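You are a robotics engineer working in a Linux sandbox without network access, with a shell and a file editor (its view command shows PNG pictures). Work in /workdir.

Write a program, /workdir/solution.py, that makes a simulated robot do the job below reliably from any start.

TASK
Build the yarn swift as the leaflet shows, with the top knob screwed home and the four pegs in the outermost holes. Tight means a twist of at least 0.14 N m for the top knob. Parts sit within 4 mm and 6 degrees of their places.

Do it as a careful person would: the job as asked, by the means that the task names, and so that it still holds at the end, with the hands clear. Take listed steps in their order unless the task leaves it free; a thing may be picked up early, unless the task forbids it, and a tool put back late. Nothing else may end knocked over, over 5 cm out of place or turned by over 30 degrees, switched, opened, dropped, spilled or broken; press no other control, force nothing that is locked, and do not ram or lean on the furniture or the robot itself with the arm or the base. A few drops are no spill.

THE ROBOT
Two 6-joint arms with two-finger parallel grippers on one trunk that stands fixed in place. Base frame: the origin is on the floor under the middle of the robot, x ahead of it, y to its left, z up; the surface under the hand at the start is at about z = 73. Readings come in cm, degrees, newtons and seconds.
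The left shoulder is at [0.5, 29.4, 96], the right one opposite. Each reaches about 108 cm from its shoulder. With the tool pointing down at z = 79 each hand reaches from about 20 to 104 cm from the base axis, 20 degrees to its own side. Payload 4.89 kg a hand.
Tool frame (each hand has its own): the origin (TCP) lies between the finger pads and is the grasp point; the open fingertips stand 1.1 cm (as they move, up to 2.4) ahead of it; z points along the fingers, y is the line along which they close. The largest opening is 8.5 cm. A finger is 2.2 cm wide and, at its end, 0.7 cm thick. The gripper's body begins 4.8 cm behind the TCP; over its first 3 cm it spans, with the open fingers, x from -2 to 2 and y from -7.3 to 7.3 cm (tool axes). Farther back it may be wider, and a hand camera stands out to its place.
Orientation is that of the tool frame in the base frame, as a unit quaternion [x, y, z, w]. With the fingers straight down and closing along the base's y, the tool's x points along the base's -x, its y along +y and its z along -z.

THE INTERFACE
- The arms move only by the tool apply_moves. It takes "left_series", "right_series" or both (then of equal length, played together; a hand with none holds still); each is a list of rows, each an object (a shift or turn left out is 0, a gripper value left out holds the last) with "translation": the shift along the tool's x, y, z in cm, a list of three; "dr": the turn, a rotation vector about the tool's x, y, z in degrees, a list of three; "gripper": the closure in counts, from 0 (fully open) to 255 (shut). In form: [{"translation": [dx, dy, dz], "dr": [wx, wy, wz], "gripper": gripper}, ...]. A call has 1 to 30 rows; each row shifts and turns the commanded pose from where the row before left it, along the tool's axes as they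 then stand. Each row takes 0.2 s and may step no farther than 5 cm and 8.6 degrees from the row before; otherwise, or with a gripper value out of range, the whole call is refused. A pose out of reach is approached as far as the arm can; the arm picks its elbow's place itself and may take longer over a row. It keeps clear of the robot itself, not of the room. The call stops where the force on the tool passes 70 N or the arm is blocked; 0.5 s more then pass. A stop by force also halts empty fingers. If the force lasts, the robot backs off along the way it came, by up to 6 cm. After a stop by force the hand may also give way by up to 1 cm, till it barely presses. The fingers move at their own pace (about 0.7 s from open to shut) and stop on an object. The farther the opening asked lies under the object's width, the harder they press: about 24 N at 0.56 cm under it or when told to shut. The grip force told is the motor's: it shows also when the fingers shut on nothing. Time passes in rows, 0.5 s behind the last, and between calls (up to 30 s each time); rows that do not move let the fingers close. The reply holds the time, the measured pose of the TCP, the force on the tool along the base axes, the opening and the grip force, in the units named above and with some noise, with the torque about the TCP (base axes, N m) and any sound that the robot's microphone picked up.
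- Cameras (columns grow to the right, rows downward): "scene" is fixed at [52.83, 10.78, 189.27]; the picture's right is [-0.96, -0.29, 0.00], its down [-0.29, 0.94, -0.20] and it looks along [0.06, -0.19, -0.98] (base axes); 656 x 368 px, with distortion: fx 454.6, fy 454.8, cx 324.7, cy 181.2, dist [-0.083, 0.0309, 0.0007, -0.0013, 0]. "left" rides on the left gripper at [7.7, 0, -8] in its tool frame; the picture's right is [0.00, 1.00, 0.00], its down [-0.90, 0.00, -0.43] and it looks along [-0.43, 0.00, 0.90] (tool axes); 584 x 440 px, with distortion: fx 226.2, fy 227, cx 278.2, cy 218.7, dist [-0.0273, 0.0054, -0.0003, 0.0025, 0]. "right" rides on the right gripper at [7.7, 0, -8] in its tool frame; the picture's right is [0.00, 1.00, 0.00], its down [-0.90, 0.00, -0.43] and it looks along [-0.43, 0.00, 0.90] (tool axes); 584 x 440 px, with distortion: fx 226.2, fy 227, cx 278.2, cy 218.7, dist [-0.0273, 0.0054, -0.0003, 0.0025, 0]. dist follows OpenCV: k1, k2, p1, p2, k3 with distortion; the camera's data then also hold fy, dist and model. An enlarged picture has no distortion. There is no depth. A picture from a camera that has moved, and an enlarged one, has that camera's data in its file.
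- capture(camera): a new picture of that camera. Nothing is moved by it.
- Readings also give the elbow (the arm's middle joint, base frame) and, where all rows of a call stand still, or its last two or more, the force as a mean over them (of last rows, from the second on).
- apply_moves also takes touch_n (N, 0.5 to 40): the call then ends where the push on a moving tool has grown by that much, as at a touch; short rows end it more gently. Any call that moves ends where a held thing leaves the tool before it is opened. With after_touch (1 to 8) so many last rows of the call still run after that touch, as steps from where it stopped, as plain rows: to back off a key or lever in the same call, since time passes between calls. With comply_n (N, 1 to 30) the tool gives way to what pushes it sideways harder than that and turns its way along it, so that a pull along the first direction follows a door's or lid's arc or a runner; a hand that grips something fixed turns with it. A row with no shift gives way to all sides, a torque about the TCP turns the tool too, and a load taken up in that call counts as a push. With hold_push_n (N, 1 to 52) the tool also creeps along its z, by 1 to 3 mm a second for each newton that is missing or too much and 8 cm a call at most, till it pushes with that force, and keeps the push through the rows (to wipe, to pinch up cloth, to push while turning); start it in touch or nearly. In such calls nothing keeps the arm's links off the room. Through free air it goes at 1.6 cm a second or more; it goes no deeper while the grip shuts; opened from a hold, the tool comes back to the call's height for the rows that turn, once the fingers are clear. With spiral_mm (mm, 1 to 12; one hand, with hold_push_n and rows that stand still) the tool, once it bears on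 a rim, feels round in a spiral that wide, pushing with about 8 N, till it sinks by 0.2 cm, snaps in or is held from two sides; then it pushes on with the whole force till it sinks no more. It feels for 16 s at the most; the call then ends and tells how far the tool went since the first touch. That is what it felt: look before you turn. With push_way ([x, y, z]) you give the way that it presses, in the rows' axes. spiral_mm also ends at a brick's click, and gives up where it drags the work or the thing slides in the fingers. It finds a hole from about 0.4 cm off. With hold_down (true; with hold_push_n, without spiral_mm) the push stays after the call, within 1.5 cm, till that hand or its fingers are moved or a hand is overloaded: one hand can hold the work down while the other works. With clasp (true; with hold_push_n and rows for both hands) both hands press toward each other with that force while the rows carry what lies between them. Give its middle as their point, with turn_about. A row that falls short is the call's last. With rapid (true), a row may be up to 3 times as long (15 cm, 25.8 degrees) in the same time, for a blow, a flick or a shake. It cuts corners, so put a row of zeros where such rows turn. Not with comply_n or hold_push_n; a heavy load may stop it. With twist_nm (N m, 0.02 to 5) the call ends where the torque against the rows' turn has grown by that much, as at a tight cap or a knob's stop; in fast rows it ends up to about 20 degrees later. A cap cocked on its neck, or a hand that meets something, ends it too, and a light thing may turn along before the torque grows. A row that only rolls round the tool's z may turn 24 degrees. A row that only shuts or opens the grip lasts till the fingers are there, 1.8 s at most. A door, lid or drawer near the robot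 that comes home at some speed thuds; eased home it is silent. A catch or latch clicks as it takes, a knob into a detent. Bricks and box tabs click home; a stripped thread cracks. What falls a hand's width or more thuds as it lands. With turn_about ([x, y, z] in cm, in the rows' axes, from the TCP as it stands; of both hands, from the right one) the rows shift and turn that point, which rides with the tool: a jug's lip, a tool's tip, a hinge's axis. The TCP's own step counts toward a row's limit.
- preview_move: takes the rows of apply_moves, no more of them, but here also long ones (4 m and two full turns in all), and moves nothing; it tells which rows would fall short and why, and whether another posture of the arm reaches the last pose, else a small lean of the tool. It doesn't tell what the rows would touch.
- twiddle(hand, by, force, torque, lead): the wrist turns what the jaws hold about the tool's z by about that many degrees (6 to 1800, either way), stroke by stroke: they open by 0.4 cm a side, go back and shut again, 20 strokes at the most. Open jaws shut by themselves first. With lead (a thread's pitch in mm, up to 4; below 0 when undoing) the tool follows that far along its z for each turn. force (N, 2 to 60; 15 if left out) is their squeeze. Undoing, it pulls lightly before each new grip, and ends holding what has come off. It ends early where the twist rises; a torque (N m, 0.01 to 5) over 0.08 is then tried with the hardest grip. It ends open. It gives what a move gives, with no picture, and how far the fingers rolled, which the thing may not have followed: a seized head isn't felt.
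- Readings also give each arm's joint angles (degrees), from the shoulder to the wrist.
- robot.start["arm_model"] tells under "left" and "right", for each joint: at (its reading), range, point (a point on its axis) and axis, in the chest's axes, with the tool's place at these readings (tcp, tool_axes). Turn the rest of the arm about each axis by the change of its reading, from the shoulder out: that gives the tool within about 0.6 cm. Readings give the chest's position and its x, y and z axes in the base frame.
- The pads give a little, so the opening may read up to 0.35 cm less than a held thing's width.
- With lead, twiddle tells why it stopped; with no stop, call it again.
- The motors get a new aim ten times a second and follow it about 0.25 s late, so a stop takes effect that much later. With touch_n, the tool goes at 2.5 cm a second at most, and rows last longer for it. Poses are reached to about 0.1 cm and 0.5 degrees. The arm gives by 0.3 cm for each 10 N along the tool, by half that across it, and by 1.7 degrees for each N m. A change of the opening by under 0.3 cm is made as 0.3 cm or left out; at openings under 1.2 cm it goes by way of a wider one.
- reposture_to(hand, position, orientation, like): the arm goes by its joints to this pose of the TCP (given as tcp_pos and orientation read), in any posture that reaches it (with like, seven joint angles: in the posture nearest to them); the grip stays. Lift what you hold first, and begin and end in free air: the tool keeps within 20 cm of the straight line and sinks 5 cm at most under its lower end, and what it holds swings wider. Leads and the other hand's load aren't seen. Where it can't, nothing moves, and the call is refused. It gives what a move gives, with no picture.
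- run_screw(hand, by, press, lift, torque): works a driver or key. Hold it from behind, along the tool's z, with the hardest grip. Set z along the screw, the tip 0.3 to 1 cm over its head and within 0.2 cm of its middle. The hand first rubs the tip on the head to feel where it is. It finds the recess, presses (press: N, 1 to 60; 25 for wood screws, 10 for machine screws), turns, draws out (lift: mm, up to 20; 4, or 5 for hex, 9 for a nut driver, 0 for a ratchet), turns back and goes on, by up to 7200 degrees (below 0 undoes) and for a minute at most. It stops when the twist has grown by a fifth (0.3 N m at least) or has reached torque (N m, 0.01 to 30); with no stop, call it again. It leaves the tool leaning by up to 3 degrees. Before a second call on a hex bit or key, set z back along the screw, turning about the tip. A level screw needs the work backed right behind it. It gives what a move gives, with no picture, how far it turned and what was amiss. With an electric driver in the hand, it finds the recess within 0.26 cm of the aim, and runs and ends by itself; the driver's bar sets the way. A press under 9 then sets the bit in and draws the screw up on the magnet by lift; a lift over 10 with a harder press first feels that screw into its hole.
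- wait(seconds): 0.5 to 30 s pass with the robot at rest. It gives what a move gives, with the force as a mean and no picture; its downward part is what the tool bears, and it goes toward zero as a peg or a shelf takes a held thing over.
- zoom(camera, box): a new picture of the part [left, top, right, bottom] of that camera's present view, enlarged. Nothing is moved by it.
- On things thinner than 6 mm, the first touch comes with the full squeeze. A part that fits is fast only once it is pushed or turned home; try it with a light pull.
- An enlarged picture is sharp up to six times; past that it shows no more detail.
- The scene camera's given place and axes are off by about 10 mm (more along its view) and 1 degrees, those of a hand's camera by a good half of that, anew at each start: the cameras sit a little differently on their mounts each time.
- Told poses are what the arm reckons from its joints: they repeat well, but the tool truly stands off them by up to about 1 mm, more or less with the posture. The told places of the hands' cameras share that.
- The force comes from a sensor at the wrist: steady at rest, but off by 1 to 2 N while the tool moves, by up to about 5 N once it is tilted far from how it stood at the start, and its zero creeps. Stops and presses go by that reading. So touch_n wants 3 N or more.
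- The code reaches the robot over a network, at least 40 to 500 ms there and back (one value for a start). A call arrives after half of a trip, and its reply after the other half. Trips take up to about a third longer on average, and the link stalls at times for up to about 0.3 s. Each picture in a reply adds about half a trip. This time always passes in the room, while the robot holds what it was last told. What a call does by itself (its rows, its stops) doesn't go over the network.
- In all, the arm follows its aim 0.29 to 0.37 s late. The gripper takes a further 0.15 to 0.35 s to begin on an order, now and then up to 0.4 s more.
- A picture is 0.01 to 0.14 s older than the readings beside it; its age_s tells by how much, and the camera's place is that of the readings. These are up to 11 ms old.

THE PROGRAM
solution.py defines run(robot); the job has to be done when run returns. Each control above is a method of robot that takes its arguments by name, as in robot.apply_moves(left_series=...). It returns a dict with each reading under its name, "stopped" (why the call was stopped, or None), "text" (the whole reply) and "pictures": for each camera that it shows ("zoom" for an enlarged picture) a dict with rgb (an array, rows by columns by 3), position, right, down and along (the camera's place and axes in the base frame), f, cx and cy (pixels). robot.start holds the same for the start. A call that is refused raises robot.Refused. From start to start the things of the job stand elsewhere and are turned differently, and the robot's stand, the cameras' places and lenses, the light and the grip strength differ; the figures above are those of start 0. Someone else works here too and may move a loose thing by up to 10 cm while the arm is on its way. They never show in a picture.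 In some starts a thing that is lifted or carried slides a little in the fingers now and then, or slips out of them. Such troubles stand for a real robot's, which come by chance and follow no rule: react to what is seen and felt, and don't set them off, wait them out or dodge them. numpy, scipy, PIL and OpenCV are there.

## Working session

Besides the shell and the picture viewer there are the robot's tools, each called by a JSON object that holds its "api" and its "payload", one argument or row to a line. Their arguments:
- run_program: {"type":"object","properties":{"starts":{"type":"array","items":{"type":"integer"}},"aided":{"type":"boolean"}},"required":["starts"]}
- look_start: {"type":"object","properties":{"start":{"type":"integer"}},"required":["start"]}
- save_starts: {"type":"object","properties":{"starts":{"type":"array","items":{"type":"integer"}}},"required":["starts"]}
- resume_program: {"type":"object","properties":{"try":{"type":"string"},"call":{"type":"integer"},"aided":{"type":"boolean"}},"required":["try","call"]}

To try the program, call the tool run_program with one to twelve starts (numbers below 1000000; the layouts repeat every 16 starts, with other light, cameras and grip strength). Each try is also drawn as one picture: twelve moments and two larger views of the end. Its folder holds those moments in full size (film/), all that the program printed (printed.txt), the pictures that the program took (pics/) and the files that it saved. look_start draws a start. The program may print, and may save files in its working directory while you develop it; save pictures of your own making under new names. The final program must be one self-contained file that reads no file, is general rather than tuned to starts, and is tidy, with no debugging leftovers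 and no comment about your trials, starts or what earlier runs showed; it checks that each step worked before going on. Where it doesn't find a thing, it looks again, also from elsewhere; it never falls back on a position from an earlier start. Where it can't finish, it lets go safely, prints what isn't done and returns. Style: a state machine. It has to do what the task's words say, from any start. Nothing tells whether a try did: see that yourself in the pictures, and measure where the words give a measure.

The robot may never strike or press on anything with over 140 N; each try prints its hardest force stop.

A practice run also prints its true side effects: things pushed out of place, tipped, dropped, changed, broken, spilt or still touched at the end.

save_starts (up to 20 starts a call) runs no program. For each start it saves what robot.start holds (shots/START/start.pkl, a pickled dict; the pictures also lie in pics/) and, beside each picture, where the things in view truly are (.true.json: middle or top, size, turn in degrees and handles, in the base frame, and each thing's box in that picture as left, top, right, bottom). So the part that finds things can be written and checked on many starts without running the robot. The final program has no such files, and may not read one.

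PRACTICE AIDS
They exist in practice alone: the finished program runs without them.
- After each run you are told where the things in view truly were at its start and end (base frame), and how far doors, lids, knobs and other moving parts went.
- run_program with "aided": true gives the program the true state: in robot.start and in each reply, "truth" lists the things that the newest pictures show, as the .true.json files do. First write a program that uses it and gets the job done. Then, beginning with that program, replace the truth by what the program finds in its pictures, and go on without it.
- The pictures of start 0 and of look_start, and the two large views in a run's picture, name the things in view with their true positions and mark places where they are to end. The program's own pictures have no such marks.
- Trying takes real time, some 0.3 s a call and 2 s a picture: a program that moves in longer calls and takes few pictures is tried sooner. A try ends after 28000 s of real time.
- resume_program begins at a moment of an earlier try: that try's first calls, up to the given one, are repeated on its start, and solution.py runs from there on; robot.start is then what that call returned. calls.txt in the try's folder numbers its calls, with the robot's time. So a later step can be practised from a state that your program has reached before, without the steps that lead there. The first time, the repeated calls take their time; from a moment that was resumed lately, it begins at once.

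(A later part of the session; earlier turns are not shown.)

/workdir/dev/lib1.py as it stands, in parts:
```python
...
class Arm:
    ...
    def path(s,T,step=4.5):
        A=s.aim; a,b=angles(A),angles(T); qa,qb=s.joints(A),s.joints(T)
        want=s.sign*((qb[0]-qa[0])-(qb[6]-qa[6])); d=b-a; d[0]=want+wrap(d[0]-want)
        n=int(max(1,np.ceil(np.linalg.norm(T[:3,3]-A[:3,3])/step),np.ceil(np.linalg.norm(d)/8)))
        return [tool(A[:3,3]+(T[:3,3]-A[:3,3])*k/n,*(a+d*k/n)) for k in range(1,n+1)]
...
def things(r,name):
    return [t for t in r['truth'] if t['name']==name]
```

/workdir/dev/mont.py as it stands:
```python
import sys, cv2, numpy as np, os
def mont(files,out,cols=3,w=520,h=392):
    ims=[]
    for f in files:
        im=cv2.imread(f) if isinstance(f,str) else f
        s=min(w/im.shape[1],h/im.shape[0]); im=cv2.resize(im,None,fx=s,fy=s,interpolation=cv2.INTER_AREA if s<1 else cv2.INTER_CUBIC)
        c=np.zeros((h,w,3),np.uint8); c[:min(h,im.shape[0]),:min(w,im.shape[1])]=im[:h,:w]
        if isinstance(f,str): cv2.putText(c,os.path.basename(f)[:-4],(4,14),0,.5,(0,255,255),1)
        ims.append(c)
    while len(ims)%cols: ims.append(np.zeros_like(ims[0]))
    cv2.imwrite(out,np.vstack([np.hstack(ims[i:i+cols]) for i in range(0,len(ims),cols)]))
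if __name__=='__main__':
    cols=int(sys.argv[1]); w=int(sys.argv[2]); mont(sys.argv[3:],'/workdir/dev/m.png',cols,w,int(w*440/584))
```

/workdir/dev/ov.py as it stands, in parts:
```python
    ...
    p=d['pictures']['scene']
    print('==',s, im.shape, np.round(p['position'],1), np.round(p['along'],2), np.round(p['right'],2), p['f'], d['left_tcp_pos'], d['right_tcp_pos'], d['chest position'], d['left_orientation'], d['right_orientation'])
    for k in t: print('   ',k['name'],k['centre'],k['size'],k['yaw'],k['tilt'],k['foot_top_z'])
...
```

{"api": "run_program", "payload": {
  "starts": [0,1,2,3,4,5,6,8,12,13,14,15],
  "aided": true
}}

```text
start 0: the program ran to its end; ended at 115 s after 67 calls; force stops 0; side effects: none; picture: runs/009_start0/film.png
truly, at the start (base frame, cm): swift foot middle [74.1, -0.8, 76.8], turned -100.0 degrees; cross foot middle [45.8, -23.4, 74.9], turned -43.0 degrees; spacer middle [43.7, -30.2, 74.9], turned 37.0 degrees; brass washer middle [40.7, -25.9, 74.9], turned -133.0 degrees; swift arm middle [94.2, 11.3, 75.5], turned -48.0 degrees; swift arm middle [99.2, 15.7, 75.5], turned -48.0 degrees; yarn peg middle [29.3, -22.8, 79.7], turned -133.0 degrees; yarn peg middle [33.7, -26.9, 79.7], turned -133.0 degrees; yarn peg middle [38.1, -31.0, 79.7], turned -133.0 degrees; yarn peg middle [42.5, -35.1, 79.7], turned -133.0 degrees; top knob middle [51.2, -40.5, 75.2], turned 48.0 degrees; parts board middle [41.8, -27.6, 74.3], turned -133.0 degrees
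truly, at the end (base frame, cm): swift foot middle [74.1, -0.8, 76.8], turned -100.0 degrees; cross foot middle [45.8, -23.4, 74.9], turned -43.0 degrees; spacer middle [43.7, -30.2, 74.9], turned 37.0 degrees; brass washer middle [40.7, -25.9, 74.9], turned -133.0 degrees; swift arm middle [94.2, 11.3, 75.5], turned -48.0 degrees; swift arm middle [99.2, 15.7, 75.5], turned -48.0 degrees; yarn peg middle [29.3, -22.8, 79.7], turned -133.0 degrees; yarn peg middle [33.7, -26.9, 79.7], turned -133.0 degrees; yarn peg middle [38.1, -31.0, 79.7], turned -133.0 degrees; yarn peg middle [42.5, -35.1, 79.7], turned -133.0 degrees; top knob middle [51.2, -40.5, 75.2], turned 48.0 degrees; parts board middle [41.8, -27.6, 74.3], turned -133.0 degrees

start 1: the program ran to its end; ended at 93 s after 58 calls; force stops 0; side effects: none; picture: runs/009_start1/film.png
truly, at the start (base frame, cm): swift foot middle [73.2, 18.2, 76.8], turned -14.0 degrees; cross foot middle [69.5, -16.2, 74.9], turned 0.0 degrees; spacer middle [52.9, -18.4, 74.7], turned -20.0 degrees; brass washer middle [67.5, -21.5, 74.9], turned -90.0 degrees; swift arm middle [70.1, 38.3, 75.5], turned 1.0 degrees; swift arm middle [75.0, 46.8, 75.5], turned 0.0 degrees; yarn peg middle [57.0, -27.0, 79.7], turned -90.0 degrees; yarn peg middle [63.0, -27.0, 79.7], turned -90.0 degrees; yarn peg middle [69.0, -27.0, 79.7], turned -90.0 degrees; yarn peg middle [75.0, -27.0, 79.7], turned -90.0 degrees; top knob middle [85.4, -26.7, 75.2], turned 46.0 degrees; parts board middle [69.5, -22.0, 74.3], turned -90.0 degrees; parts board middle [75.0, 43.5, 73.8], turned -90.0 degrees; leaflet middle [107.5, 11.0, 86.3], turned -90.0 degrees
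truly, at the end (base frame, cm): swift foot middle [73.2, 18.2, 76.8], turned -14.0 degrees; cross foot middle [69.5, -16.2, 74.9], turned 0.0 degrees; spacer middle [52.9, -18.4, 74.7], turned -20.0 degrees; brass washer middle [67.5, -21.5, 74.9], turned -90.0 degrees; swift arm middle [70.1, 38.3, 75.5], turned 1.0 degrees; swift arm middle [75.0, 46.8, 75.5], turned 0.0 degrees; yarn peg middle [57.0, -27.0, 79.7], turned -90.0 degrees; yarn peg middle [63.0, -27.0, 79.7], turned -90.0 degrees; yarn peg middle [69.0, -27.0, 79.7], turned -90.0 degrees; yarn peg middle [75.0, -27.0, 79.7], turned -90.0 degrees; top knob middle [85.4, -26.7, 75.2], turned 46.0 degrees

start 2: the program ran to its end; ended at 92 s after 58 calls; force stops 0; side effects: none; picture: runs/009_start2/film.png
truly, at the start (base frame, cm): swift foot middle [75.5, 18.3, 76.8], turned 155.0 degrees; cross foot middle [48.4, -6.0, 74.9], turned -43.0 degrees; spacer middle [36.2, -3.0, 74.9], turned -133.0 degrees; brass washer middle [43.3, -8.6, 74.9], turned -133.0 degrees; swift arm middle [89.9, 30.8, 75.5], turned -62.0 degrees; swift arm middle [95.7, 33.9, 75.5], turned -62.0 degrees; yarn peg middle [31.9, -5.5, 79.7], turned -133.0 degrees; yarn peg middle [36.3, -9.6, 79.7], turned -133.0 degrees; yarn peg middle [40.7, -13.6, 79.7], turned -133.0 degrees; yarn peg middle [45.1, -17.7, 79.7], turned -133.0 degrees; top knob middle [53.1, -26.2, 74.9], turned -156.0 degrees; leaflet middle [83.0, -21.0, 86.3], turned -123.0 degrees; parts board middle [92.8, 32.3, 73.8], turned -152.0 degrees; parts board middle [44.4, -10.3, 74.3], turned -133.0 degrees
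truly, at the end (base frame, cm): swift foot middle [75.5, 18.3, 76.8], turned 155.0 degrees; cross foot middle [48.4, -6.0, 74.9], turned -43.0 degrees; spacer middle [36.2, -3.0, 74.9], turned -133.0 degrees; brass washer middle [43.3, -8.6, 74.9], turned -133.0 degrees; swift arm middle [89.9, 30.8, 75.5], turned -62.0 degrees; swift arm middle [95.7, 33.9, 75.5], turned -62.0 degrees; yarn peg middle [31.9, -5.5, 79.7], turned -133.0 degrees; yarn peg middle [36.3, -9.6, 79.7], turned -133.0 degrees; yarn peg middle [40.7, -13.6, 79.7], turned -133.0 degrees; yarn peg middle [45.1, -17.7, 79.7], turned -133.0 degrees; top knob middle [53.1, -26.2, 74.9], turned -156.0 degrees

start 3: the program ran to its end; ended at 125 s after 69 calls; force stops 0; side effects: none; picture: runs/009_start3/film.png
truly, at the start (base frame, cm): swift foot middle [69.7, 14.3, 76.8], turned -34.0 degrees; cross foot middle [50.1, -6.2, 74.9], turned -45.0 degrees; spacer middle [38.1, -2.6, 74.9], turned -135.0 degrees; brass washer middle [44.9, -8.5, 74.9], turned -135.0 degrees; swift arm middle [87.8, 30.4, 75.0], turned -67.0 degrees; swift arm middle [96.6, 35.7, 75.5], turned -53.0 degrees; yarn peg middle [33.6, -4.9, 79.7], turned -135.0 degrees; yarn peg middle [37.8, -9.1, 79.7], turned -135.0 degrees; yarn peg middle [42.0, -13.4, 79.7], turned -135.0 degrees; yarn peg middle [46.3, -17.7, 79.7], turned -135.0 degrees; top knob middle [52.1, -18.6, 75.2], turned 67.0 degrees; parts board middle [46.0, -10.3, 74.3], turned -135.0 degrees; leaflet middle [86.1, -13.1, 86.3], turned -134.0 degrees
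truly, at the end (base frame, cm): swift foot middle [69.7, 14.3, 76.8], turned -34.0 degrees; cross foot middle [50.1, -6.2, 74.9], turned -45.0 degrees; spacer middle [38.1, -2.6, 74.9], turned -135.0 degrees; brass washer middle [44.9, -8.5, 74.9], turned -135.0 degrees; swift arm middle [87.8, 30.4, 75.0], turned -67.0 degrees; swift arm middle [96.6, 35.7, 75.5], turned -53.0 degrees; yarn peg middle [33.6, -4.9, 79.7], turned -135.0 degrees; yarn peg middle [37.8, -9.1, 79.7], turned -135.0 degrees; yarn peg middle [42.0, -13.4, 79.7], turned -135.0 degrees; yarn peg middle [46.3, -17.7, 79.7], turned -135.0 degrees; top knob middle [52.1, -18.6, 75.2], turned 67.0 degrees

start 4: the program ran to its end; ended at 111 s after 71 calls; force stops 0; side effects: none; picture: runs/009_start4/film.png
truly, at the start (base frame, cm): swift foot middle [61.9, -4.8, 76.8], turned 47.0 degrees; cross foot middle [48.3, -14.6, 74.9], turned -45.0 degrees; spacer middle [36.3, -11.1, 74.9], turned -135.0 degrees; brass washer middle [43.1, -17.0, 74.9], turned -135.0 degrees; swift arm middle [94.5, 24.2, 75.5], turned -38.0 degrees; swift arm middle [98.6, 29.4, 75.5], turned -38.0 degrees; yarn peg middle [31.8, -13.4, 79.7], turned -135.0 degrees; yarn peg middle [36.1, -17.7, 79.7], turned -135.0 degrees; yarn peg middle [40.3, -21.9, 79.7], turned -135.0 degrees; yarn peg middle [44.5, -26.2, 79.7], turned -135.0 degrees; top knob middle [50.5, -34.6, 75.2], turned 170.0 degrees; leaflet middle [86.4, -24.3, 86.3], turned -139.0 degrees; parts board middle [44.2, -18.7, 74.3], turned -135.0 degrees
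truly, at the end (base frame, cm): swift foot middle [61.9, -4.8, 76.8], turned 47.0 degrees; cross foot middle [48.3, -14.6, 74.9], turned -45.0 degrees; spacer middle [36.3, -11.1, 74.9], turned -135.0 degrees; brass washer middle [43.1, -17.0, 74.9], turned -135.0 degrees; swift arm middle [94.5, 24.2, 75.5], turned -38.0 degrees; swift arm middle [98.6, 29.4, 75.5], turned -38.0 degrees; yarn peg middle [31.8, -13.4, 79.7], turned -135.0 degrees; yarn peg middle [36.1, -17.7, 79.7], turned -135.0 degrees; yarn peg middle [40.3, -21.9, 79.7], turned -135.0 degrees; yarn peg middle [44.5, -26.2, 79.7], turned -135.0 degrees; top knob middle [50.5, -34.6, 75.2], turned 170.0 degrees

start 5: the program ran to its end; ended at 112 s after 71 calls; force stops 0; side effects: none; picture: runs/009_start5/film.png
truly, at the start (base frame, cm): swift foot middle [67.4, 5.3, 76.8], turned -68.0 degrees; cross foot middle [50.5, -5.6, 74.9], turned -51.0 degrees; spacer middle [38.4, 6.2, 74.6], turned -175.0 degrees; brass washer middle [45.2, -7.4, 74.9], turned -141.0 degrees; swift arm middle [88.5, 30.8, 75.5], turned -59.0 degrees; swift arm middle [94.2, 34.3, 75.5], turned -59.0 degrees; yarn peg middle [34.3, -2.7, 79.7], turned -141.0 degrees; yarn peg middle [38.1, -7.4, 79.7], turned -141.0 degrees; yarn peg middle [41.8, -12.0, 79.7], turned -141.0 degrees; yarn peg middle [45.6, -16.7, 79.7], turned -141.0 degrees; top knob middle [49.3, -22.2, 75.2], turned 166.0 degrees; parts board middle [46.0, -9.2, 74.3], turned -141.0 degrees; leaflet middle [87.2, -13.9, 86.3], turned -128.0 degrees; parts board middle [91.4, 32.6, 73.8], turned -149.0 degrees
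truly, at the end (base frame, cm): swift foot middle [67.4, 5.3, 76.8], turned -68.0 degrees; cross foot middle [50.5, -5.6, 74.9], turned -51.0 degrees; spacer middle [38.4, 6.2, 74.6], turned -175.0 degrees; brass washer middle [45.2, -7.4, 74.9], turned -141.0 degrees; swift arm middle [88.5, 30.8, 75.5], turned -59.0 degrees; swift arm middle [94.2, 34.3, 75.5], turned -59.0 degrees; yarn peg middle [34.3, -2.7, 79.7], turned -141.0 degrees; yarn peg middle [38.1, -7.4, 79.7], turned -141.0 degrees; yarn peg middle [41.8, -12.0, 79.7], turned -141.0 degrees; yarn peg middle [45.6, -16.7, 79.7], turned -141.0 degrees; top knob middle [49.3, -22.2, 75.2], turned 166.0 degrees

start 6: the program ran to its end; ended at 118 s after 69 calls; force stops 0; side effects: none; picture: runs/009_start6/film.png
truly, at the start (base frame, cm): swift foot middle [71.6, 2.5, 76.8], turned 66.0 degrees; cross foot middle [51.8, -11.1, 74.9], turned -45.0 degrees; spacer middle [39.8, -7.6, 74.9], turned -135.0 degrees; brass washer middle [46.7, -13.4, 74.9], turned -135.0 degrees; swift arm middle [92.2, 28.2, 75.5], turned -52.0 degrees; swift arm middle [97.4, 32.2, 75.5], turned -52.0 degrees; yarn peg middle [35.4, -9.9, 79.7], turned -135.0 degrees; yarn peg middle [39.6, -14.1, 79.7], turned -135.0 degrees; yarn peg middle [43.8, -18.4, 79.7], turned -135.0 degrees; yarn peg middle [48.1, -22.6, 79.7], turned -135.0 degrees; top knob middle [55.5, -31.8, 74.9], turned 25.0 degrees; parts board middle [47.7, -15.2, 74.3], turned -135.0 degrees; leaflet middle [88.8, -16.6, 86.3], turned -129.0 degrees
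truly, at the end (base frame, cm): swift foot middle [71.6, 2.5, 76.8], turned 66.0 degrees; cross foot middle [51.8, -11.1, 74.9], turned -45.0 degrees; spacer middle [39.8, -7.6, 74.9], turned -135.0 degrees; brass washer middle [46.7, -13.4, 74.9], turned -135.0 degrees; swift arm middle [92.2, 28.2, 75.5], turned -52.0 degrees; swift arm middle [97.4, 32.2, 75.5], turned -52.0 degrees; yarn peg middle [35.4, -9.9, 79.7], turned -135.0 degrees; yarn peg middle [39.6, -14.1, 79.7], turned -135.0 degrees; yarn peg middle [43.8, -18.4, 79.7], turned -135.0 degrees; yarn peg middle [48.1, -22.6, 79.7], turned -135.0 degrees; top knob middle [55.5, -31.8, 74.9], turned 25.0 degrees

start 8: the program ran to its end; ended at 115 s after 67 calls; force stops 0; side effects: none; picture: runs/009_start8/film.png
truly, at the start (base frame, cm): swift foot middle [75.3, -1.8, 76.8], turned -152.0 degrees; cross foot middle [48.3, -21.7, 74.9], turned -45.0 degrees; spacer middle [33.6, -28.7, 74.6], turned 139.0 degrees; brass washer middle [43.1, -24.0, 74.9], turned -135.0 degrees; swift arm middle [96.1, 15.8, 75.5], turned -30.0 degrees; swift arm middle [99.4, 21.5, 75.5], turned -30.0 degrees; yarn peg middle [31.8, -20.5, 79.7], turned -135.0 degrees; yarn peg middle [36.1, -24.7, 79.7], turned -135.0 degrees; yarn peg middle [40.3, -29.0, 79.7], turned -135.0 degrees; yarn peg middle [44.5, -33.2, 79.7], turned -135.0 degrees; top knob middle [54.9, -41.1, 74.8], turned 29.0 degrees; parts board middle [44.2, -25.8, 74.3], turned -135.0 degrees; leaflet middle [81.7, -29.8, 86.3], turned -140.0 degrees; parts board middle [97.8, 18.7, 73.8], turned -120.0 degrees
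truly, at the end (base frame, cm): swift foot middle [75.3, -1.8, 76.8], turned -152.0 degrees; cross foot middle [48.3, -21.7, 74.9], turned -45.0 degrees; spacer middle [33.6, -28.7, 74.6], turned 139.0 degrees; brass washer middle [43.1, -24.0, 74.9], turned -135.0 degrees; swift arm middle [96.1, 15.8, 75.5], turned -30.0 degrees; swift arm middle [99.4, 21.5, 75.5], turned -30.0 degrees; yarn peg middle [31.8, -20.5, 79.7], turned -135.0 degrees; yarn peg middle [36.1, -24.7, 79.7], turned -135.0 degrees; yarn peg middle [40.3, -29.0, 79.7], turned -135.0 degrees; yarn peg middle [44.5, -33.2, 79.7], turned -135.0 degrees; top knob middle [54.9, -41.1, 74.8], turned 29.0 degrees; parts board middle [44.2, -25.8, 74.3], turned -135.0 degrees

start 12: the program ran to its end; ended at 113 s after 69 calls; force stops 0; side effects: none; picture: runs/009_start12/film.png
truly, at the start (base frame, cm): swift foot middle [68.4, 6.8, 76.8], turned 103.0 degrees; cross foot middle [59.2, -17.9, 74.6], turned -41.0 degrees; spacer middle [38.2, 5.0, 74.9], turned 118.0 degrees; brass washer middle [43.1, -8.4, 74.9], turned -139.0 degrees; swift arm middle [88.1, 27.7, 75.5], turned -31.0 degrees; swift arm middle [91.5, 33.4, 75.5], turned -31.0 degrees; yarn peg middle [32.0, -4.2, 79.7], turned -139.0 degrees; yarn peg middle [36.0, -8.7, 79.7], turned -139.0 degrees; yarn peg middle [39.9, -13.2, 79.7], turned -139.0 degrees; yarn peg middle [43.9, -17.7, 79.7], turned -139.0 degrees; top knob middle [50.8, -20.3, 75.2], turned -139.0 degrees; parts board middle [44.0, -10.3, 74.3], turned -139.0 degrees; leaflet middle [96.0, -12.4, 86.3], turned -138.0 degrees
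truly, at the end (base frame, cm): swift foot middle [68.4, 6.8, 76.8], turned 103.0 degrees; cross foot middle [59.2, -17.9, 74.6], turned -41.0 degrees; spacer middle [38.2, 5.0, 74.9], turned 118.0 degrees; brass washer middle [43.1, -8.4, 74.9], turned -139.0 degrees; swift arm middle [88.1, 27.7, 75.5], turned -31.0 degrees; swift arm middle [91.5, 33.4, 75.5], turned -31.0 degrees; yarn peg middle [32.0, -4.2, 79.7], turned -139.0 degrees; yarn peg middle [36.0, -8.7, 79.7], turned -139.0 degrees; yarn peg middle [39.9, -13.2, 79.7], turned -139.0 degrees; yarn peg middle [43.9, -17.7, 79.7], turned -139.0 degrees; top knob middle [50.8, -20.3, 75.2], turned -139.0 degrees

start 13: the program ran to its end; ended at 89 s after 58 calls; force stops 0; side effects: none; picture: runs/009_start13/film.png
truly, at the start (base frame, cm): swift foot middle [49.0, 50.9, 76.8], turned -141.0 degrees; cross foot middle [45.5, 15.1, 74.9], turned -5.0 degrees; spacer middle [28.1, 10.5, 74.6], turned 83.0 degrees; brass washer middle [43.1, 10.0, 74.9], turned -95.0 degrees; swift arm middle [52.4, 74.5, 75.5], turned 5.0 degrees; swift arm middle [51.9, 81.1, 75.5], turned 5.0 degrees; yarn peg middle [32.1, 5.4, 79.7], turned -95.0 degrees; yarn peg middle [38.1, 4.9, 79.7], turned -95.0 degrees; yarn peg middle [44.1, 4.3, 79.7], turned -95.0 degrees; yarn peg middle [50.1, 3.8, 79.7], turned -95.0 degrees; top knob middle [60.8, -1.3, 74.9], turned 171.0 degrees; parts board middle [45.0, 9.3, 74.3], turned -95.0 degrees; parts board middle [52.2, 77.8, 73.8], turned -85.0 degrees; leaflet middle [79.7, 33.4, 86.3], turned -101.0 degrees
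truly, at the end (base frame, cm): swift foot middle [49.0, 50.9, 76.8], turned -141.0 degrees; cross foot middle [45.5, 15.1, 74.9], turned -5.0 degrees; spacer middle [28.1, 10.5, 74.6], turned 83.0 degrees; brass washer middle [43.1, 10.0, 74.9], turned -95.0 degrees; swift arm middle [52.4, 74.5, 75.5], turned 5.0 degrees; swift arm middle [51.9, 81.1, 75.5], turned 5.0 degrees; yarn peg middle [32.1, 5.4, 79.7], turned -95.0 degrees; yarn peg middle [38.1, 4.9, 79.7], turned -95.0 degrees; yarn peg middle [44.1, 4.3, 79.7], turned -95.0 degrees; yarn peg middle [50.1, 3.8, 79.7], turned -95.0 degrees; top knob middle [60.8, -1.3, 74.9], turned 171.0 degrees

start 14: the program ran to its end; ended at 147 s after 71 calls; force stops 0; side effects: none; picture: runs/009_start14/film.png
truly, at the start (base frame, cm): swift foot middle [70.5, -1.0, 76.8], turned -48.0 degrees; cross foot middle [47.8, -11.2, 74.8], turned 124.0 degrees; spacer middle [59.7, -33.8, 74.7], turned 139.0 degrees; brass washer middle [46.7, -20.5, 74.9], turned -135.0 degrees; swift arm middle [92.6, 18.0, 75.5], turned -48.0 degrees; swift arm middle [97.5, 22.4, 75.5], turned -48.0 degrees; yarn peg middle [35.4, -17.0, 79.7], turned -135.0 degrees; yarn peg middle [39.6, -21.2, 79.7], turned -135.0 degrees; yarn peg middle [43.8, -25.5, 79.7], turned -135.0 degrees; yarn peg middle [48.1, -29.7, 79.7], turned -135.0 degrees; top knob middle [57.7, -24.9, 75.2], turned -54.0 degrees; parts board middle [47.7, -22.3, 74.3], turned -135.0 degrees
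truly, at the end (base frame, cm): swift foot middle [70.5, -1.0, 76.8], turned -48.0 degrees; cross foot middle [47.8, -11.2, 74.8], turned 124.0 degrees; spacer middle [59.7, -33.8, 74.7], turned 139.0 degrees; brass washer middle [46.7, -20.5, 74.9], turned -135.0 degrees; swift arm middle [92.6, 18.0, 75.5], turned -48.0 degrees; swift arm middle [97.5, 22.4, 75.5], turned -48.0 degrees; yarn peg middle [35.4, -17.0, 79.7], turned -135.0 degrees; yarn peg middle [39.6, -21.2, 79.7], turned -135.0 degrees; yarn peg middle [43.8, -25.5, 79.7], turned -135.0 degrees; yarn peg middle [48.1, -29.7, 79.7], turned -135.0 degrees; top knob middle [57.7, -24.9, 75.2], turned -54.0 degrees; parts board middle [47.7, -22.3, 74.3], turned -135.0 degrees

start 15: the program ran to its end; ended at 117 s after 71 calls; force stops 0; side effects: none; picture: runs/009_start15/film.png
truly, at the start (base frame, cm): swift foot middle [63.3, -7.8, 76.8], turned 146.0 degrees; cross foot middle [51.2, -28.1, 74.9], turned -49.0 degrees; spacer middle [33.8, -23.3, 74.9], turned 54.0 degrees; brass washer middle [44.0, -31.4, 74.9], turned -134.0 degrees; swift arm middle [100.7, 16.1, 73.9], turned -57.0 degrees; swift arm middle [92.8, 17.9, 75.5], turned -57.0 degrees; yarn peg middle [32.6, -28.0, 79.7], turned -134.0 degrees; yarn peg middle [36.9, -32.2, 79.7], turned -134.0 degrees; yarn peg middle [41.2, -36.4, 79.7], turned -134.0 degrees; yarn peg middle [45.5, -40.6, 79.7], turned -134.0 degrees; top knob middle [48.1, -36.6, 75.2], turned 117.0 degrees; parts board middle [45.0, -33.1, 74.3], turned -134.0 degrees
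truly, at the end (base frame, cm): swift foot middle [63.3, -7.8, 76.8], turned 146.0 degrees; cross foot middle [51.2, -28.1, 74.9], turned -49.0 degrees; spacer middle [33.8, -23.3, 74.9], turned 54.0 degrees; brass washer middle [44.0, -31.4, 74.9], turned -134.0 degrees; swift arm middle [100.7, 16.1, 73.9], turned -57.0 degrees; swift arm middle [92.8, 17.9, 75.5], turned -57.0 degrees; yarn peg middle [32.6, -28.0, 79.7], turned -134.0 degrees; yarn peg middle [36.9, -32.2, 79.7], turned -134.0 degrees; yarn peg middle [41.2, -36.4, 79.7], turned -134.0 degrees; yarn peg middle [45.5, -40.6, 79.7], turned -134.0 degrees; top knob middle [48.1, -36.6, 75.2], turned 117.0 degrees; parts board middle [45.0, -33.1, 74.3], turned -134.0 degrees
```

```bash
cd /workdir; mkdir -p src && cat > src/a_head.py << 'EOF'
"""Builds a yarn swift from its parts, in the order of its leaflet.

Every part is found by fitting the edges of its shape to enlarged pictures, is
measured again in the fingers, and is checked in its place before the next one.
Lengths are in cm, angles in degrees, and poses are 4 x 4 matrices.
"""
from dataclasses import dataclass, field
from enum import Enum
from functools import cached_property
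from itertools import product

import cv2
import numpy as np
from scipy.spatial.transform import Rotation

TABLE = 73.0
UP = np.array([0.0, 0.0, 1.0])


class Setback(Exception):
    """A step went wrong in a way that a new attempt may put right."""


# ---------------------------------------------------------------- geometry

inv = np.linalg.inv
norm = np.linalg.norm


def unit(v):
    return v / np.maximum(norm(v, axis=-1, keepdims=True), 1e-9)


def wrap(angle, period=360.0):
    return (angle + period / 2) % period - period / 2


def frame(position=(0, 0, 0), axes=np.eye(3)):
    pose = np.eye(4)
    pose[:3, :3], pose[:3, 3] = axes, position
    return pose


def shift(x=0.0, y=0.0, z=0.0):
    return frame((x, y, z))


def turn(axis, angle):
    return frame(axes=Rotation.from_euler(axis, angle, degrees=True).as_matrix())


def apply(pose, points):
    """Points moved by a pose, or by each of a stack of poses."""
    points = np.asarray(points, float)
    offset = pose[..., None, :3, 3] if points.ndim > 1 else pose[..., :3, 3]
    return points @ np.swapaxes(pose[..., :3, :3], -1, -2) + offset


def bearing(vector):
    return np.degrees(np.arctan2(vector[1], vector[0]))


def heading(pose):
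    return bearing(pose[:3, 0])


def lean(pose):
    """The angle between a pose's z axis and the vertical."""
    return np.degrees(np.arccos(np.clip(pose[2, 2], -1, 1)))


def level(position, yaw):
    return frame(position) @ turn("z", yaw)


def gap(a, b):
    return norm(a[:3, 3] - b[:3, 3])


def tool_pose(position, yaw, pitch=0.0, roll=0.0):
    """Fingers down, camera side toward yaw; pitch swings the fingertips to that side."""
    axes = Rotation.from_euler("ZXY", [yaw, 180 + roll, pitch], degrees=True).as_matrix()
    return frame(position, axes)


def tool_angles(pose):
    flipped = Rotation.from_matrix(pose[:3, :3] * [1, -1, -1])
    yaw, roll, pitch = flipped.as_euler("ZXY", degrees=True)
    return np.array([yaw, -pitch, roll])


EOF
cat > src/b_shapes.py << 'EOF'
# ---------------------------------------------------------------- shapes

CONVEX, CONCAVE, ROUNDED = range(3)


class Edges:
    """Points on a shape's edges, each with its direction and its two faces' normals."""

    def __init__(self, rows):
        self.point, self.way, self.face_a, self.face_b, self.kind = map(np.array, zip(*rows))

    def facing(self, eyes):
        """Which points show as an edge from each eye, given in the shape's frame."""
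        a, b = (eyes @ face.T > (face * self.point).sum(1) for face in (self.face_a, self.face_b))
        return np.where(self.kind == ROUNDED, a ^ b, np.where(self.kind == CONVEX, a | b, a & b))


def line(start, end, face_a, face_b, kind, step):
    start, end = np.array(start, float), np.array(end, float)
    count = int(np.ceil(norm(end - start) / step))
    return [(start + (end - start) * (k + 0.5) / count, unit(end - start), face_a, face_b, kind)
            for k in range(count)]


def ring(centre, radius, face_a, face_b, kind, step):
    """A level circle; its faces' normals are given as (outward, upward)."""
    rows = []
    for angle in np.linspace(0, 2 * np.pi, int(max(8, 2 * np.pi * radius / step)), endpoint=False):
        out = np.array([np.cos(angle), np.sin(angle), 0.0])
        rows.append((centre + radius * out, np.cross(UP, out),
                     face_a[0] * out + face_a[1] * UP, face_b[0] * out + face_b[1] * UP, kind))
    return rows


def corners(profile):
    """A counter-clockwise outline as (corner, next, normal before, normal after, kind)."""
    profile = np.array(profile, float)
    ways = unit(np.roll(profile, -1, 0) - profile)
    normals = ways[:, ::-1] * [1, -1]
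    for k, corner in enumerate(profile):
        kind = CONVEX if ways[k] @ normals[k - 1] < 0 else CONCAVE
        yield corner, profile[(k + 1) % len(profile)], normals[k - 1], normals[k], kind


def box_distance(points, centre, half):
    excess = np.abs(points - centre) - half
    return norm(np.maximum(excess, 0), axis=-1) + np.minimum(excess.max(-1), 0)


class Shape:
    """A part's form. Its origin is the middle of its underside, as it lies in the swift."""

    @cached_property
    def fine(self):
        return Edges(self.edge_rows(self.step))

    @cached_property
    def coarse(self):
        return Edges(self.edge_rows(3 * self.step))


class Lathe(Shape):
    """A turned part, given by its (radius, height) outline; soft corners show no line."""

    def __init__(self, colour, profile, soft=(), step=0.12):
        self.colour, self.profile, self.soft, self.step = colour, profile, soft, step
        self.radius, self.height = np.max(profile, 0)
        self.bore = np.min(profile, 0)[0]
        self.wall = np.array(profile[1:-1] if self.bore == 0 else profile[1:-2], float)

    def edge_rows(self, step):
        rows = []
        sector = np.pi / int(np.clip(3.0 / step, 10, 24))
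        for k, (corner, following, before, after, kind) in enumerate(corners(self.profile)):
            if corner[0] > 0:
                kind = ROUNDED if k in self.soft else kind
                rows += ring(corner[1] * UP, corner[0], before, after, kind, step)
            if after[0] > 0.3:
                for angle in np.arange(0, 2 * np.pi - sector / 2, sector):
                    out, left, right = (np.array([np.cos(a), np.sin(a), 0.0]) for a in
                                        (angle, angle - sector / 2, angle + sector / 2))
                    rows += line(corner[0] * out + corner[1] * UP,
                                 following[0] * out + following[1] * UP,
                                 after[0] * left + after[1] * UP,
                                 after[0] * right + after[1] * UP, ROUNDED, step)
        return rows

    def distance(self, points):
        """Roughly the distance of points from the part, below zero inside it."""
        radius, z = np.hypot(points[..., 0], points[..., 1]), points[..., 2]
        outside = radius - np.interp(z, self.wall[:, 1], self.wall[:, 0])
        return np.maximum(outside, np.abs(z - self.height / 2) - self.height / 2)

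    @cached_property
    def hull(self):
        """Points that stand for the part when it is tested against other things."""
        angles = np.linspace(0, 2 * np.pi, 8, endpoint=False)
        return np.array([(r * np.cos(a), r * np.sin(a), z) for r, z in self.wall for a in angles])


class Bar(Shape):
    """A bar along x with holes and a lap notch in its top (notch = 1) or underside (-1)."""

    def __init__(self, colour, size, notch=0, holes=(), post=None, step=0.3):
        self.colour, self.notch, self.holes, self.post, self.step = colour, notch, holes, post, step
        self.length, self.width, self.height = size
        self.radius = self.length / 2

    def edge_rows(self, step):
        end, side, top = self.length / 2, self.width / 2, self.height
        outline = [(-end, 0), (end, 0), (end, top), (-end, top)]
        if self.notch:
            wall = [(side + NOTCH_PLAY + NOTCH_BEVEL, top), (side + NOTCH_PLAY, top - NOTCH_BEVEL),
                    (side + NOTCH_PLAY, top / 2)]
            outline[3:3] = wall + [(-x, z) for x, z in wall[::-1]]
        if self.notch < 0:
            outline = [(x, top - z) for x, z in outline[::-1]]
        rows = []
        for (x, z), (x2, z2), before, after, kind in corners(outline):
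            before, after = (np.array([n[0], 0, n[1]]) for n in (before, after))
            rows += line((x, -side, z), (x, side, z), before, after, kind, step * 0.6)
            for y in (-side, side):
                rows += line((x, y, z), (x2, y, z2), after, np.array([0, y / side, 0]), CONVEX, step)
        for x, radius in self.holes:
            upper = top / 2 if x == 0 and self.notch > 0 else top
            lower = top / 2 if x == 0 and self.notch < 0 else 0
            rows += ring(np.array([x, 0, upper]), radius, (0, 1), (0, 1), CONVEX, step / 3)
            rows += ring(np.array([x, 0, lower]), radius, (0, -1), (0, -1), CONVEX, step / 3)
        return rows + (self.post.edge_rows(step / 2) if self.post else [])

    def distance(self, points):
        half = np.array([self.length, self.width, self.height]) / 2
        distance = box_distance(points, half * UP, half)
        if self.notch:
            notch = box_distance(points, (1 + self.notch) * half * UP,
                                 (half[1] + NOTCH_BEVEL, 2 * half[1], half[2]))
            distance = np.maximum(distance, -notch)
        return np.minimum(distance, self.post.distance(points)) if self.post else distance

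    @cached_property
    def hull(self):
        return np.array(list(product(np.linspace(-1, 1, 22) * self.length / 2,
                                     (-self.width / 2, self.width / 2), (0, self.height))))


NOTCH_PLAY, NOTCH_BEVEL = 0.04, 0.3
AXLE_TOP, PEG_RADIUS, TENON = 7.6, 19.5, 1.6
AXLE = Lathe("steel", [(0, 1.1), (0.4, 1.1), (0.4, 6.6), (0.3, 6.7), (0.3, 7.5), (0.22, AXLE_TOP),
                       (0, AXLE_TOP)], soft=(1, 3, 4))
ARM_HOLES = [(0, 0.45)] + [(s * x, 0.52) for s in (-1, 1) for x in (12.5, 16.0, PEG_RADIUS)]
FOOT = Bar("red", (25, 4, 2.2), notch=1, post=AXLE)
CROSS = Bar("red", (25, 4, 2.2), notch=-1, holes=[(0, 0.45)])
LOWER_ARM = Bar("red", (42, 3, 1.8), notch=1, holes=ARM_HOLES)
UPPER_ARM = Bar("red", (42, 3, 1.8), notch=-1, holes=ARM_HOLES)
SPACER = Lathe("pale", [(0.45, 0), (1.7, 0), (1.7, 2.2), (0.55, 2.2), (0.45, 2.1)])
WASHER = Lathe("brass", [(0.45, 0), (1.55, 0), (1.55, 0.4), (0.55, 0.4), (0.45, 0.3)])
KNOB = Lathe("pale", [(0, 0), (1.4, 0), (1.4, 1.1), (1.8, 1.4), (1.8, 2.4), (1.3, 2.9), (0, 2.9)])
PEG = Lathe("pale", [(0, 0), (0.48, 0), (0.48, TENON), (0.75, TENON + 0.01), (0.75, 9.7), (1.0, 10.3),
                     (1.0, 10.9), (0.5, 11.5), (0, 11.5)], soft=(4, 5, 6), step=0.16)
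BOARD = Bar("pale", (32, 17, 0.8), step=0.6)
RACK = Bar("pale", (34, 14, 0.8), step=0.6)


EOF
cat > src/c_vision.py << 'EOF'
# ---------------------------------------------------------------- pictures

def camera_pose(picture):
    axes = np.column_stack([picture[name] for name in ("right", "down", "along")])
    return frame(picture["position"], Rotation.from_matrix(axes).as_matrix())


class View:
    """A picture without distortion, the pose of its camera, and the hand that shows in it."""

    def __init__(self, picture, mount=np.eye(4), blockers=()):
        self.rgb = np.ascontiguousarray(picture["rgb"])
        self.focal = picture["f"]
        self.centre = np.array([picture["cx"], picture["cy"]])
        self.size = np.array(self.rgb.shape[1::-1])
        self.pose = camera_pose(picture) @ mount
        self.blockers = list(blockers)
        self.tones = np.log(cv2.GaussianBlur(self.rgb.astype(np.float32), (0, 0), 0.9) + 12)

    def project(self, points):
        """The pixels and depths of points."""
        local = apply(inv(self.pose), points)
        depth = np.maximum(local[..., 2:], 0.5)
        return self.centre + self.focal * local[..., :2] / depth, depth[..., 0]

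    def shows(self, pixels, margin=4):
        return ((pixels > margin) & (pixels < self.size - 1 - margin)).all(-1)

    def edge_pixels(self, points, ways):
        """Where points on edges appear, the edges' normals there, and the cm per pixel."""
        pixels, depth = self.project(points)
        along = unit(self.project(points + 0.01 * ways)[0] - pixels)
        return pixels, along[..., ::-1] * [1, -1], depth / self.focal

    def hides(self, points, things):
        """Which points lie behind one of the things or behind the gripper."""
        rays = self.pose[:3, 3] - points
        steps = np.geomspace(0.15, 14, 26)
        samples = points[:, None] + unit(rays)[:, None] * steps[:, None]
        hidden = np.zeros(len(points), bool)
        for shape, pose in [*things, *self.blockers]:
            hidden |= (shape.distance(apply(inv(pose), samples)) < -0.04).any(1)
        return hidden

    @cached_property
    def crisp_edges(self):
        """Per pixel, the doubled direction of a sharp edge; soft shadows count for little."""
        dx, dy = (cv2.Sobel(self.tones, -1, *order, scale=1 / 8) for order in ((1, 0), (0, 1)))
        strength = np.sqrt((dx * dx + dy * dy).sum(2))
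        scale = strength ** 2 + (1.5 * cv2.blur(strength, (13, 13))) ** 2 + 0.012 ** 2
        return np.dstack([(dx * dx - dy * dy).sum(2) / scale, 2 * (dx * dy).sum(2) / scale])

    def nearest_edges(self, pixels, normals, reach):
        """The offset along each normal, in pixels, of the likeliest edge, and its clearness."""
        offsets = np.arange(-int(reach) - 7, int(reach) + 8)
        across = pixels[:, None] + normals[:, None] * offsets[:, None]
        along = (normals[:, ::-1] * [1, -1])[:, None]
        profile = np.mean([cv2.remap(self.tones, (across + k * along).astype(np.float32), None,
                                     cv2.INTER_LINEAR, borderMode=cv2.BORDER_REPLICATE)
                           for k in (-3, -1.5, 0, 1.5, 3)], 0)
        slope = norm(np.gradient(profile, axis=1), axis=2)
        ridge = slope - cv2.blur(slope, (11, 1))
        before, here, after = slope[:, 5:-7], slope[:, 6:-6], slope[:, 7:-5]
        clear = np.maximum(ridge[:, 6:-6] - 0.002, 0) * (here >= before) * (here > after)
        clear /= clear + 0.006
        best = np.argmax(clear * np.exp(-(offsets[6:-6] / reach) ** 2), 1)
        before, here, after, clear = (v[np.arange(len(best)), best] for v in (before, here, after, clear))
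        nudge = 0.5 * (before - after) / np.minimum(before - 2 * here + after, -1e-6)
        return offsets[6:-6][best] + np.clip(nudge, -0.5, 0.5), clear


# ---------------------------------------------------------------- fitting shapes to pictures

FREE = (2.0, 2.0, 2.0, 20.0, 20.0, 20.0)
FLAT = (2.0, 2.0, 0.1, 0.1, 0.1, 20.0)


@dataclass
class Fit:
    pose: np.ndarray
    quality: float = 0.0
    seen: int = 0
    mount: np.ndarray = field(default_factory=frame)
    marks: list = field(default_factory=list)


def small_move(step):
    return frame(step[:3], Rotation.from_rotvec(step[3:]).as_matrix())


def visible_edges(shape, pose, view, things):
    edges = shape.fine
    index = np.flatnonzero(edges.facing(apply(inv(pose), view.pose[:3, 3])))
    index = index[view.shows(view.project(apply(pose, edges.point[index]))[0])]
    return index[~view.hides(apply(pose, edges.point[index]), [(shape, pose), *things])]


def fit(shape, guess, views, things=(), spread=FREE, reach=0.4, calibrate=False):
    """Moves a shape from a guess until its edges lie on those of the views.

    spread is how far the guess may be off, along and about the shape's own axes.
    With calibrate, the views' common camera mount is corrected as well.
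    """
    middle = shift(z=shape.height / 2)
    stiffness = 1 / np.square([*spread[:3], *np.radians(spread[3:]),
                               *[1.0 if calibrate else 1e-5] * 3, *[0.02 if calibrate else 1e-6] * 3])
    result, total = Fit(guess), np.zeros(12)
    for round_, shrink in enumerate((1, 1, 0.7, 0.5, 0.35, 0.25, 0.15, 0.1, 0.0, 0.0)):
        if round_ % 3 == 0:
            indices = [visible_edges(shape, result.pose, view, things) for view in views]
        matrix, target = np.diag(stiffness), -stiffness * total
        result.marks = []
        for view, index in zip(views, indices):
            if len(index) == 0:
                continue
            own = shape.fine.point[index]
            points = apply(result.pose, own)
            pixels, normals, size = view.edge_pixels(points, shape.fine.way[index] @ result.pose[:3, :3].T)
            span = max(reach * shrink / np.median(size), 0.05 / np.median(size), 2.5)
            offset, clear = view.nearest_edges(pixels, normals, span)
            local = apply(inv(view.pose), points)
            slope = np.column_stack([normals, -(normals * local[:, :2]).sum(1) / local[:, 2]])
            own_slope = slope @ view.pose[:3, :3].T @ result.pose[:3, :3]
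            jacobian = np.hstack([own_slope, np.cross(own - middle[:3, 3], own_slope),
                                  -slope, -np.cross(local, slope)])
            weight = clear / (1 + (2.5 * offset / span) ** 2) / (0.03 + size) ** 2
            matrix += jacobian.T @ (weight[:, None] * jacobian)
            target += jacobian.T @ (weight * offset * size)
            match = clear * np.exp(-0.5 * (offset / (0.7 + 0.02 / size)) ** 2)
            result.marks.append((own, match))
        step = np.linalg.solve(matrix, target)
        total += step
        result.pose = result.pose @ middle @ small_move(step[:6]) @ inv(middle)
        if calibrate:
            result.mount = result.mount @ small_move(step[6:])
            for view in views:
                view.pose = view.pose @ small_move(step[6:])
    if result.marks:
        matches = np.concatenate([match for _, match in result.marks])
        result.quality, result.seen = matches.sum() / (len(matches) + 10), len(matches)
    return result


def edge_scores(shape, poses, view, blur):
    """For each pose, how well the view's edges, blurred by so many cm, follow the shape's."""
    edges = shape.coarse
    sigma = max(1.0, blur * view.focal / np.median(view.project(poses[:, :3, 3])[1]))
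    evidence = cv2.GaussianBlur(view.crisp_edges, (0, 0), sigma) * sigma
    scores = []
    for chunk in np.array_split(poses, len(poses) // 1500 + 1):
        eyes = np.einsum("nji,nj->ni", chunk[:, :3, :3], view.pose[:3, 3] - chunk[:, :3, 3])
        owner, index = np.nonzero(edges.facing(eyes))
        axes = chunk[owner, :3, :3]
        points = np.einsum("nij,nj->ni", axes, edges.point[index]) + chunk[owner, :3, 3]
        pixels, normals, _ = view.edge_pixels(points, np.einsum("nij,nj->ni", axes, edges.way[index]))
        column, row = np.clip(np.rint(pixels), 0, view.size - 1).astype(int).T
        (nx, ny), (a, b) = normals.T, evidence[row, column].T
        value = np.minimum(a * (nx * nx - ny * ny) + b * 2 * nx * ny, 0.8) * view.shows(pixels)
        scores.append(np.bincount(owner, value, len(chunk)) / np.bincount(owner, None, len(chunk)))
    return np.concatenate(scores)


EOF
cat > dev/vt.py << 'EOF'
import pickle, glob, sys, time
sys.path.insert(0,'/workdir/dev')
for f in sorted(glob.glob('/workdir/src/[a-c]_*.py')): exec(compile(open(f).read(),f,'exec'))
from mont import mont
def load(s):
    d=pickle.load(open(f'/workdir/runs/009_start{s}/data.pkl','rb'))
    for e in d['log']: e['pic']['rgb']=cv2.imdecode(e['png'],1)
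    return d
def tpose(t,shape):
    return level(np.array(t['centre'])-UP*t['size'][2]/2,t['yaw'])
def overlay(view,items,things=(),scale=1):
    im=cv2.resize(view.rgb[:,:,::-1],None,fx=scale,fy=scale,interpolation=cv2.INTER_CUBIC).copy()
    for shape,pose in items:
        idx=visible_edges(shape,pose,view,things)
        for p in view.project(apply(pose,shape.fine.point[idx]))[0]:
            cv2.circle(im,tuple(int(round(((v+.5)*scale-.5)*16)) for v in p),14,(255,255,0),-1,cv2.LINE_AA,4)
    return im
def mstr(M): return np.round(M[:3,3],2),np.round(Rotation.from_matrix(M[:3,:3]).as_rotvec(degrees=True),2)
np.set_printoptions(suppress=True,precision=2,linewidth=170)
EOF
cat > dev/t1.py << 'EOF'
exec(open('/workdir/dev/vt.py').read())
M={}
for s in (0,1,2,3,4,5,6,8,12,13,14,15):
    d=load(s)
    for side in ('left','right'):
        es=[e for e in d['log'] if e['tag']=='cal' and e['side']==side]
        if not es: continue
        t=[t for t in es[0]['truth'] if t['name']=='swift foot'][0]
        views=[View(e['pic']) for e in es]; T=tpose(t,FOOT); t0=time.time(); m=np.eye(4)
        for reach in (1.5,.7,.3):
            r=fit(FOOT,T,views,spread=(2,2,1,1,1,10),reach=reach,calibrate=True); T=r.pose; m=m@r.mount
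        M[s,side]=m
        print(s,side,len(views),'q %.2f'%r.quality,[round(float(k[1].mean()),2) for k in r.marks],'err',T[:3,3]-tpose(t,FOOT)[:3,3],'lean %.2f'%lean(T),*mstr(m),'%.1fs'%(time.time()-t0))
        if s==0 and side=='left': mont([overlay(v,[(FOOT,T)]) for v in views[:4]],'/workdir/dev/m.png',2,584,440)
pickle.dump(M,open('/workdir/dev/mounts.pkl','wb'))
EOF
python3 dev/t1.py
```

```text
0 left 4 q 0.68 [0.7, 0.7, 0.64, 0.66] err [ 0.02 -0.02 -0.07] lean 0.52 [-0.54 -0.51 -0.23] [ 0.54  0.03 -0.61] 0.4s
0 right 4 q 0.68 [0.67, 0.71, 0.69, 0.67] err [ 0.01  0.   -0.06] lean 0.17 [0.46 0.78 1.09] [ 0.41 -0.31  0.35] 0.4s
1 left 5 q 0.71 [0.7, 0.73, 0.69, 0.74, 0.72] err [ 0.01 -0.07  0.07] lean 0.20 [ 0.2  -0.41 -0.75] [ 0.53  0.24 -0.82] 0.4s
2 left 5 q 0.67 [0.67, 0.68, 0.7, 0.65, 0.65] err [0.04 0.06 0.02] lean 0.31 [0.05 0.29 0.82] [0.65 0.24 0.56] 0.4s
3 left 5 q 0.71 [0.71, 0.71, 0.7, 0.68, 0.77] err [-0.    0.03  0.05] lean 0.08 [ 0.16  0.08 -0.3 ] [-0.22 -0.15 -0.29] 0.4s
3 right 4 q 0.70 [0.72, 0.7, 0.71, 0.69] err [ 0.06 -0.   -0.01] lean 0.29 [-0.24 -0.28  0.31] [ 0.16 -0.9   0.8 ] 0.3s
4 left 5 q 0.67 [0.73, 0.74, 0.61, 0.63, 0.66] err [ 0.12 -0.01 -0.04] lean 0.26 [ 0.03  0.28 -0.09] [0.3  0.08 0.19] 0.4s
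4 right 5 q 0.69 [0.61, 0.7, 0.8, 0.71, 0.63] err [ 0.03 -0.06 -0.03] lean 0.13 [0.13 0.13 0.06] [ 0.52 -0.09 -0.23] 0.4s
5 left 5 q 0.67 [0.61, 0.74, 0.59, 0.66, 0.73] err [-0.07  0.05  0.06] lean 0.37 [0.04 0.69 0.05] [ 0.25  0.13 -0.42] 0.5s
5 right 5 q 0.64 [0.68, 0.58, 0.68, 0.66, 0.58] err [0.04 0.06 0.05] lean 0.10 [-0.16  0.24 -1.  ] [ 0.29 -0.21 -0.95] 0.5s
6 left 5 q 0.66 [0.7, 0.62, 0.6, 0.69, 0.67] err [-0.01 -0.03 -0.02] lean 0.34 [-0.1  -0.15  1.12] [0.2  0.22 0.42] 0.5s
6 right 4 q 0.67 [0.63, 0.66, 0.72, 0.68] err [-0.01 -0.03  0.03] lean 0.06 [ 0.3  -0.28  0.6 ] [ 0.68 -0.58  1.06] 0.4s
8 left 4 q 0.68 [0.66, 0.65, 0.71, 0.69] err [-0.05 -0.16  0.08] lean 0.30 [-0.22 -0.24  0.83] [0.22 0.21 0.84] 0.4s
8 right 4 q 0.70 [0.7, 0.68, 0.73, 0.7] err [-0.04 -0.09  0.07] lean 0.12 [ 0.05  0.08 -1.48] [ 0.71  0.84 -1.09] 0.3s
12 left 5 q 0.65 [0.65, 0.69, 0.62, 0.59, 0.71] err [ 0.02 -0.08  0.06] lean 0.13 [0.47 0.46 0.43] [-0.37 -0.38 -1.04] 0.5s
12 right 4 q 0.70 [0.7, 0.66, 0.73, 0.69] err [-0.07 -0.03 -0.16] lean 0.16 [-0.35 -0.17 -0.85] [0.71 0.07 0.28] 0.4s
13 left 5 q 0.69 [0.69, 0.65, 0.73, 0.72, 0.69] err [ 0.   -0.01  0.08] lean 0.17 [-0.6  -0.   -1.31] [ 0.68 -0.83 -0.1 ] 0.5s
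14 left 5 q 0.67 [0.66, 0.74, 0.63, 0.66, 0.67] err [ 0.03  0.01 -0.01] lean 0.10 [ 0.19 -0.06 -0.33] [-0.07  0.26 -0.46] 0.5s
14 right 5 q 0.69 [0.72, 0.59, 0.72, 0.74, 0.68] err [-0.07  0.   -0.06] lean 0.06 [-0.04  0.46  0.15] [-0.43  0.27 -0.13] 0.4s
15 left 5 q 0.67 [0.62, 0.65, 0.7, 0.7, 0.69] err [0.06 0.   0.07] lean 0.08 [0.31 0.14 0.44] [-0.07  0.02  0.64] 0.4s
15 right 5 q 0.66 [0.68, 0.67, 0.71, 0.65, 0.63] err [ 0.07 -0.08  0.02] lean 0.18 [-0.02  0.54  0.32] [0.96 0.2  0.03] 0.5s
```

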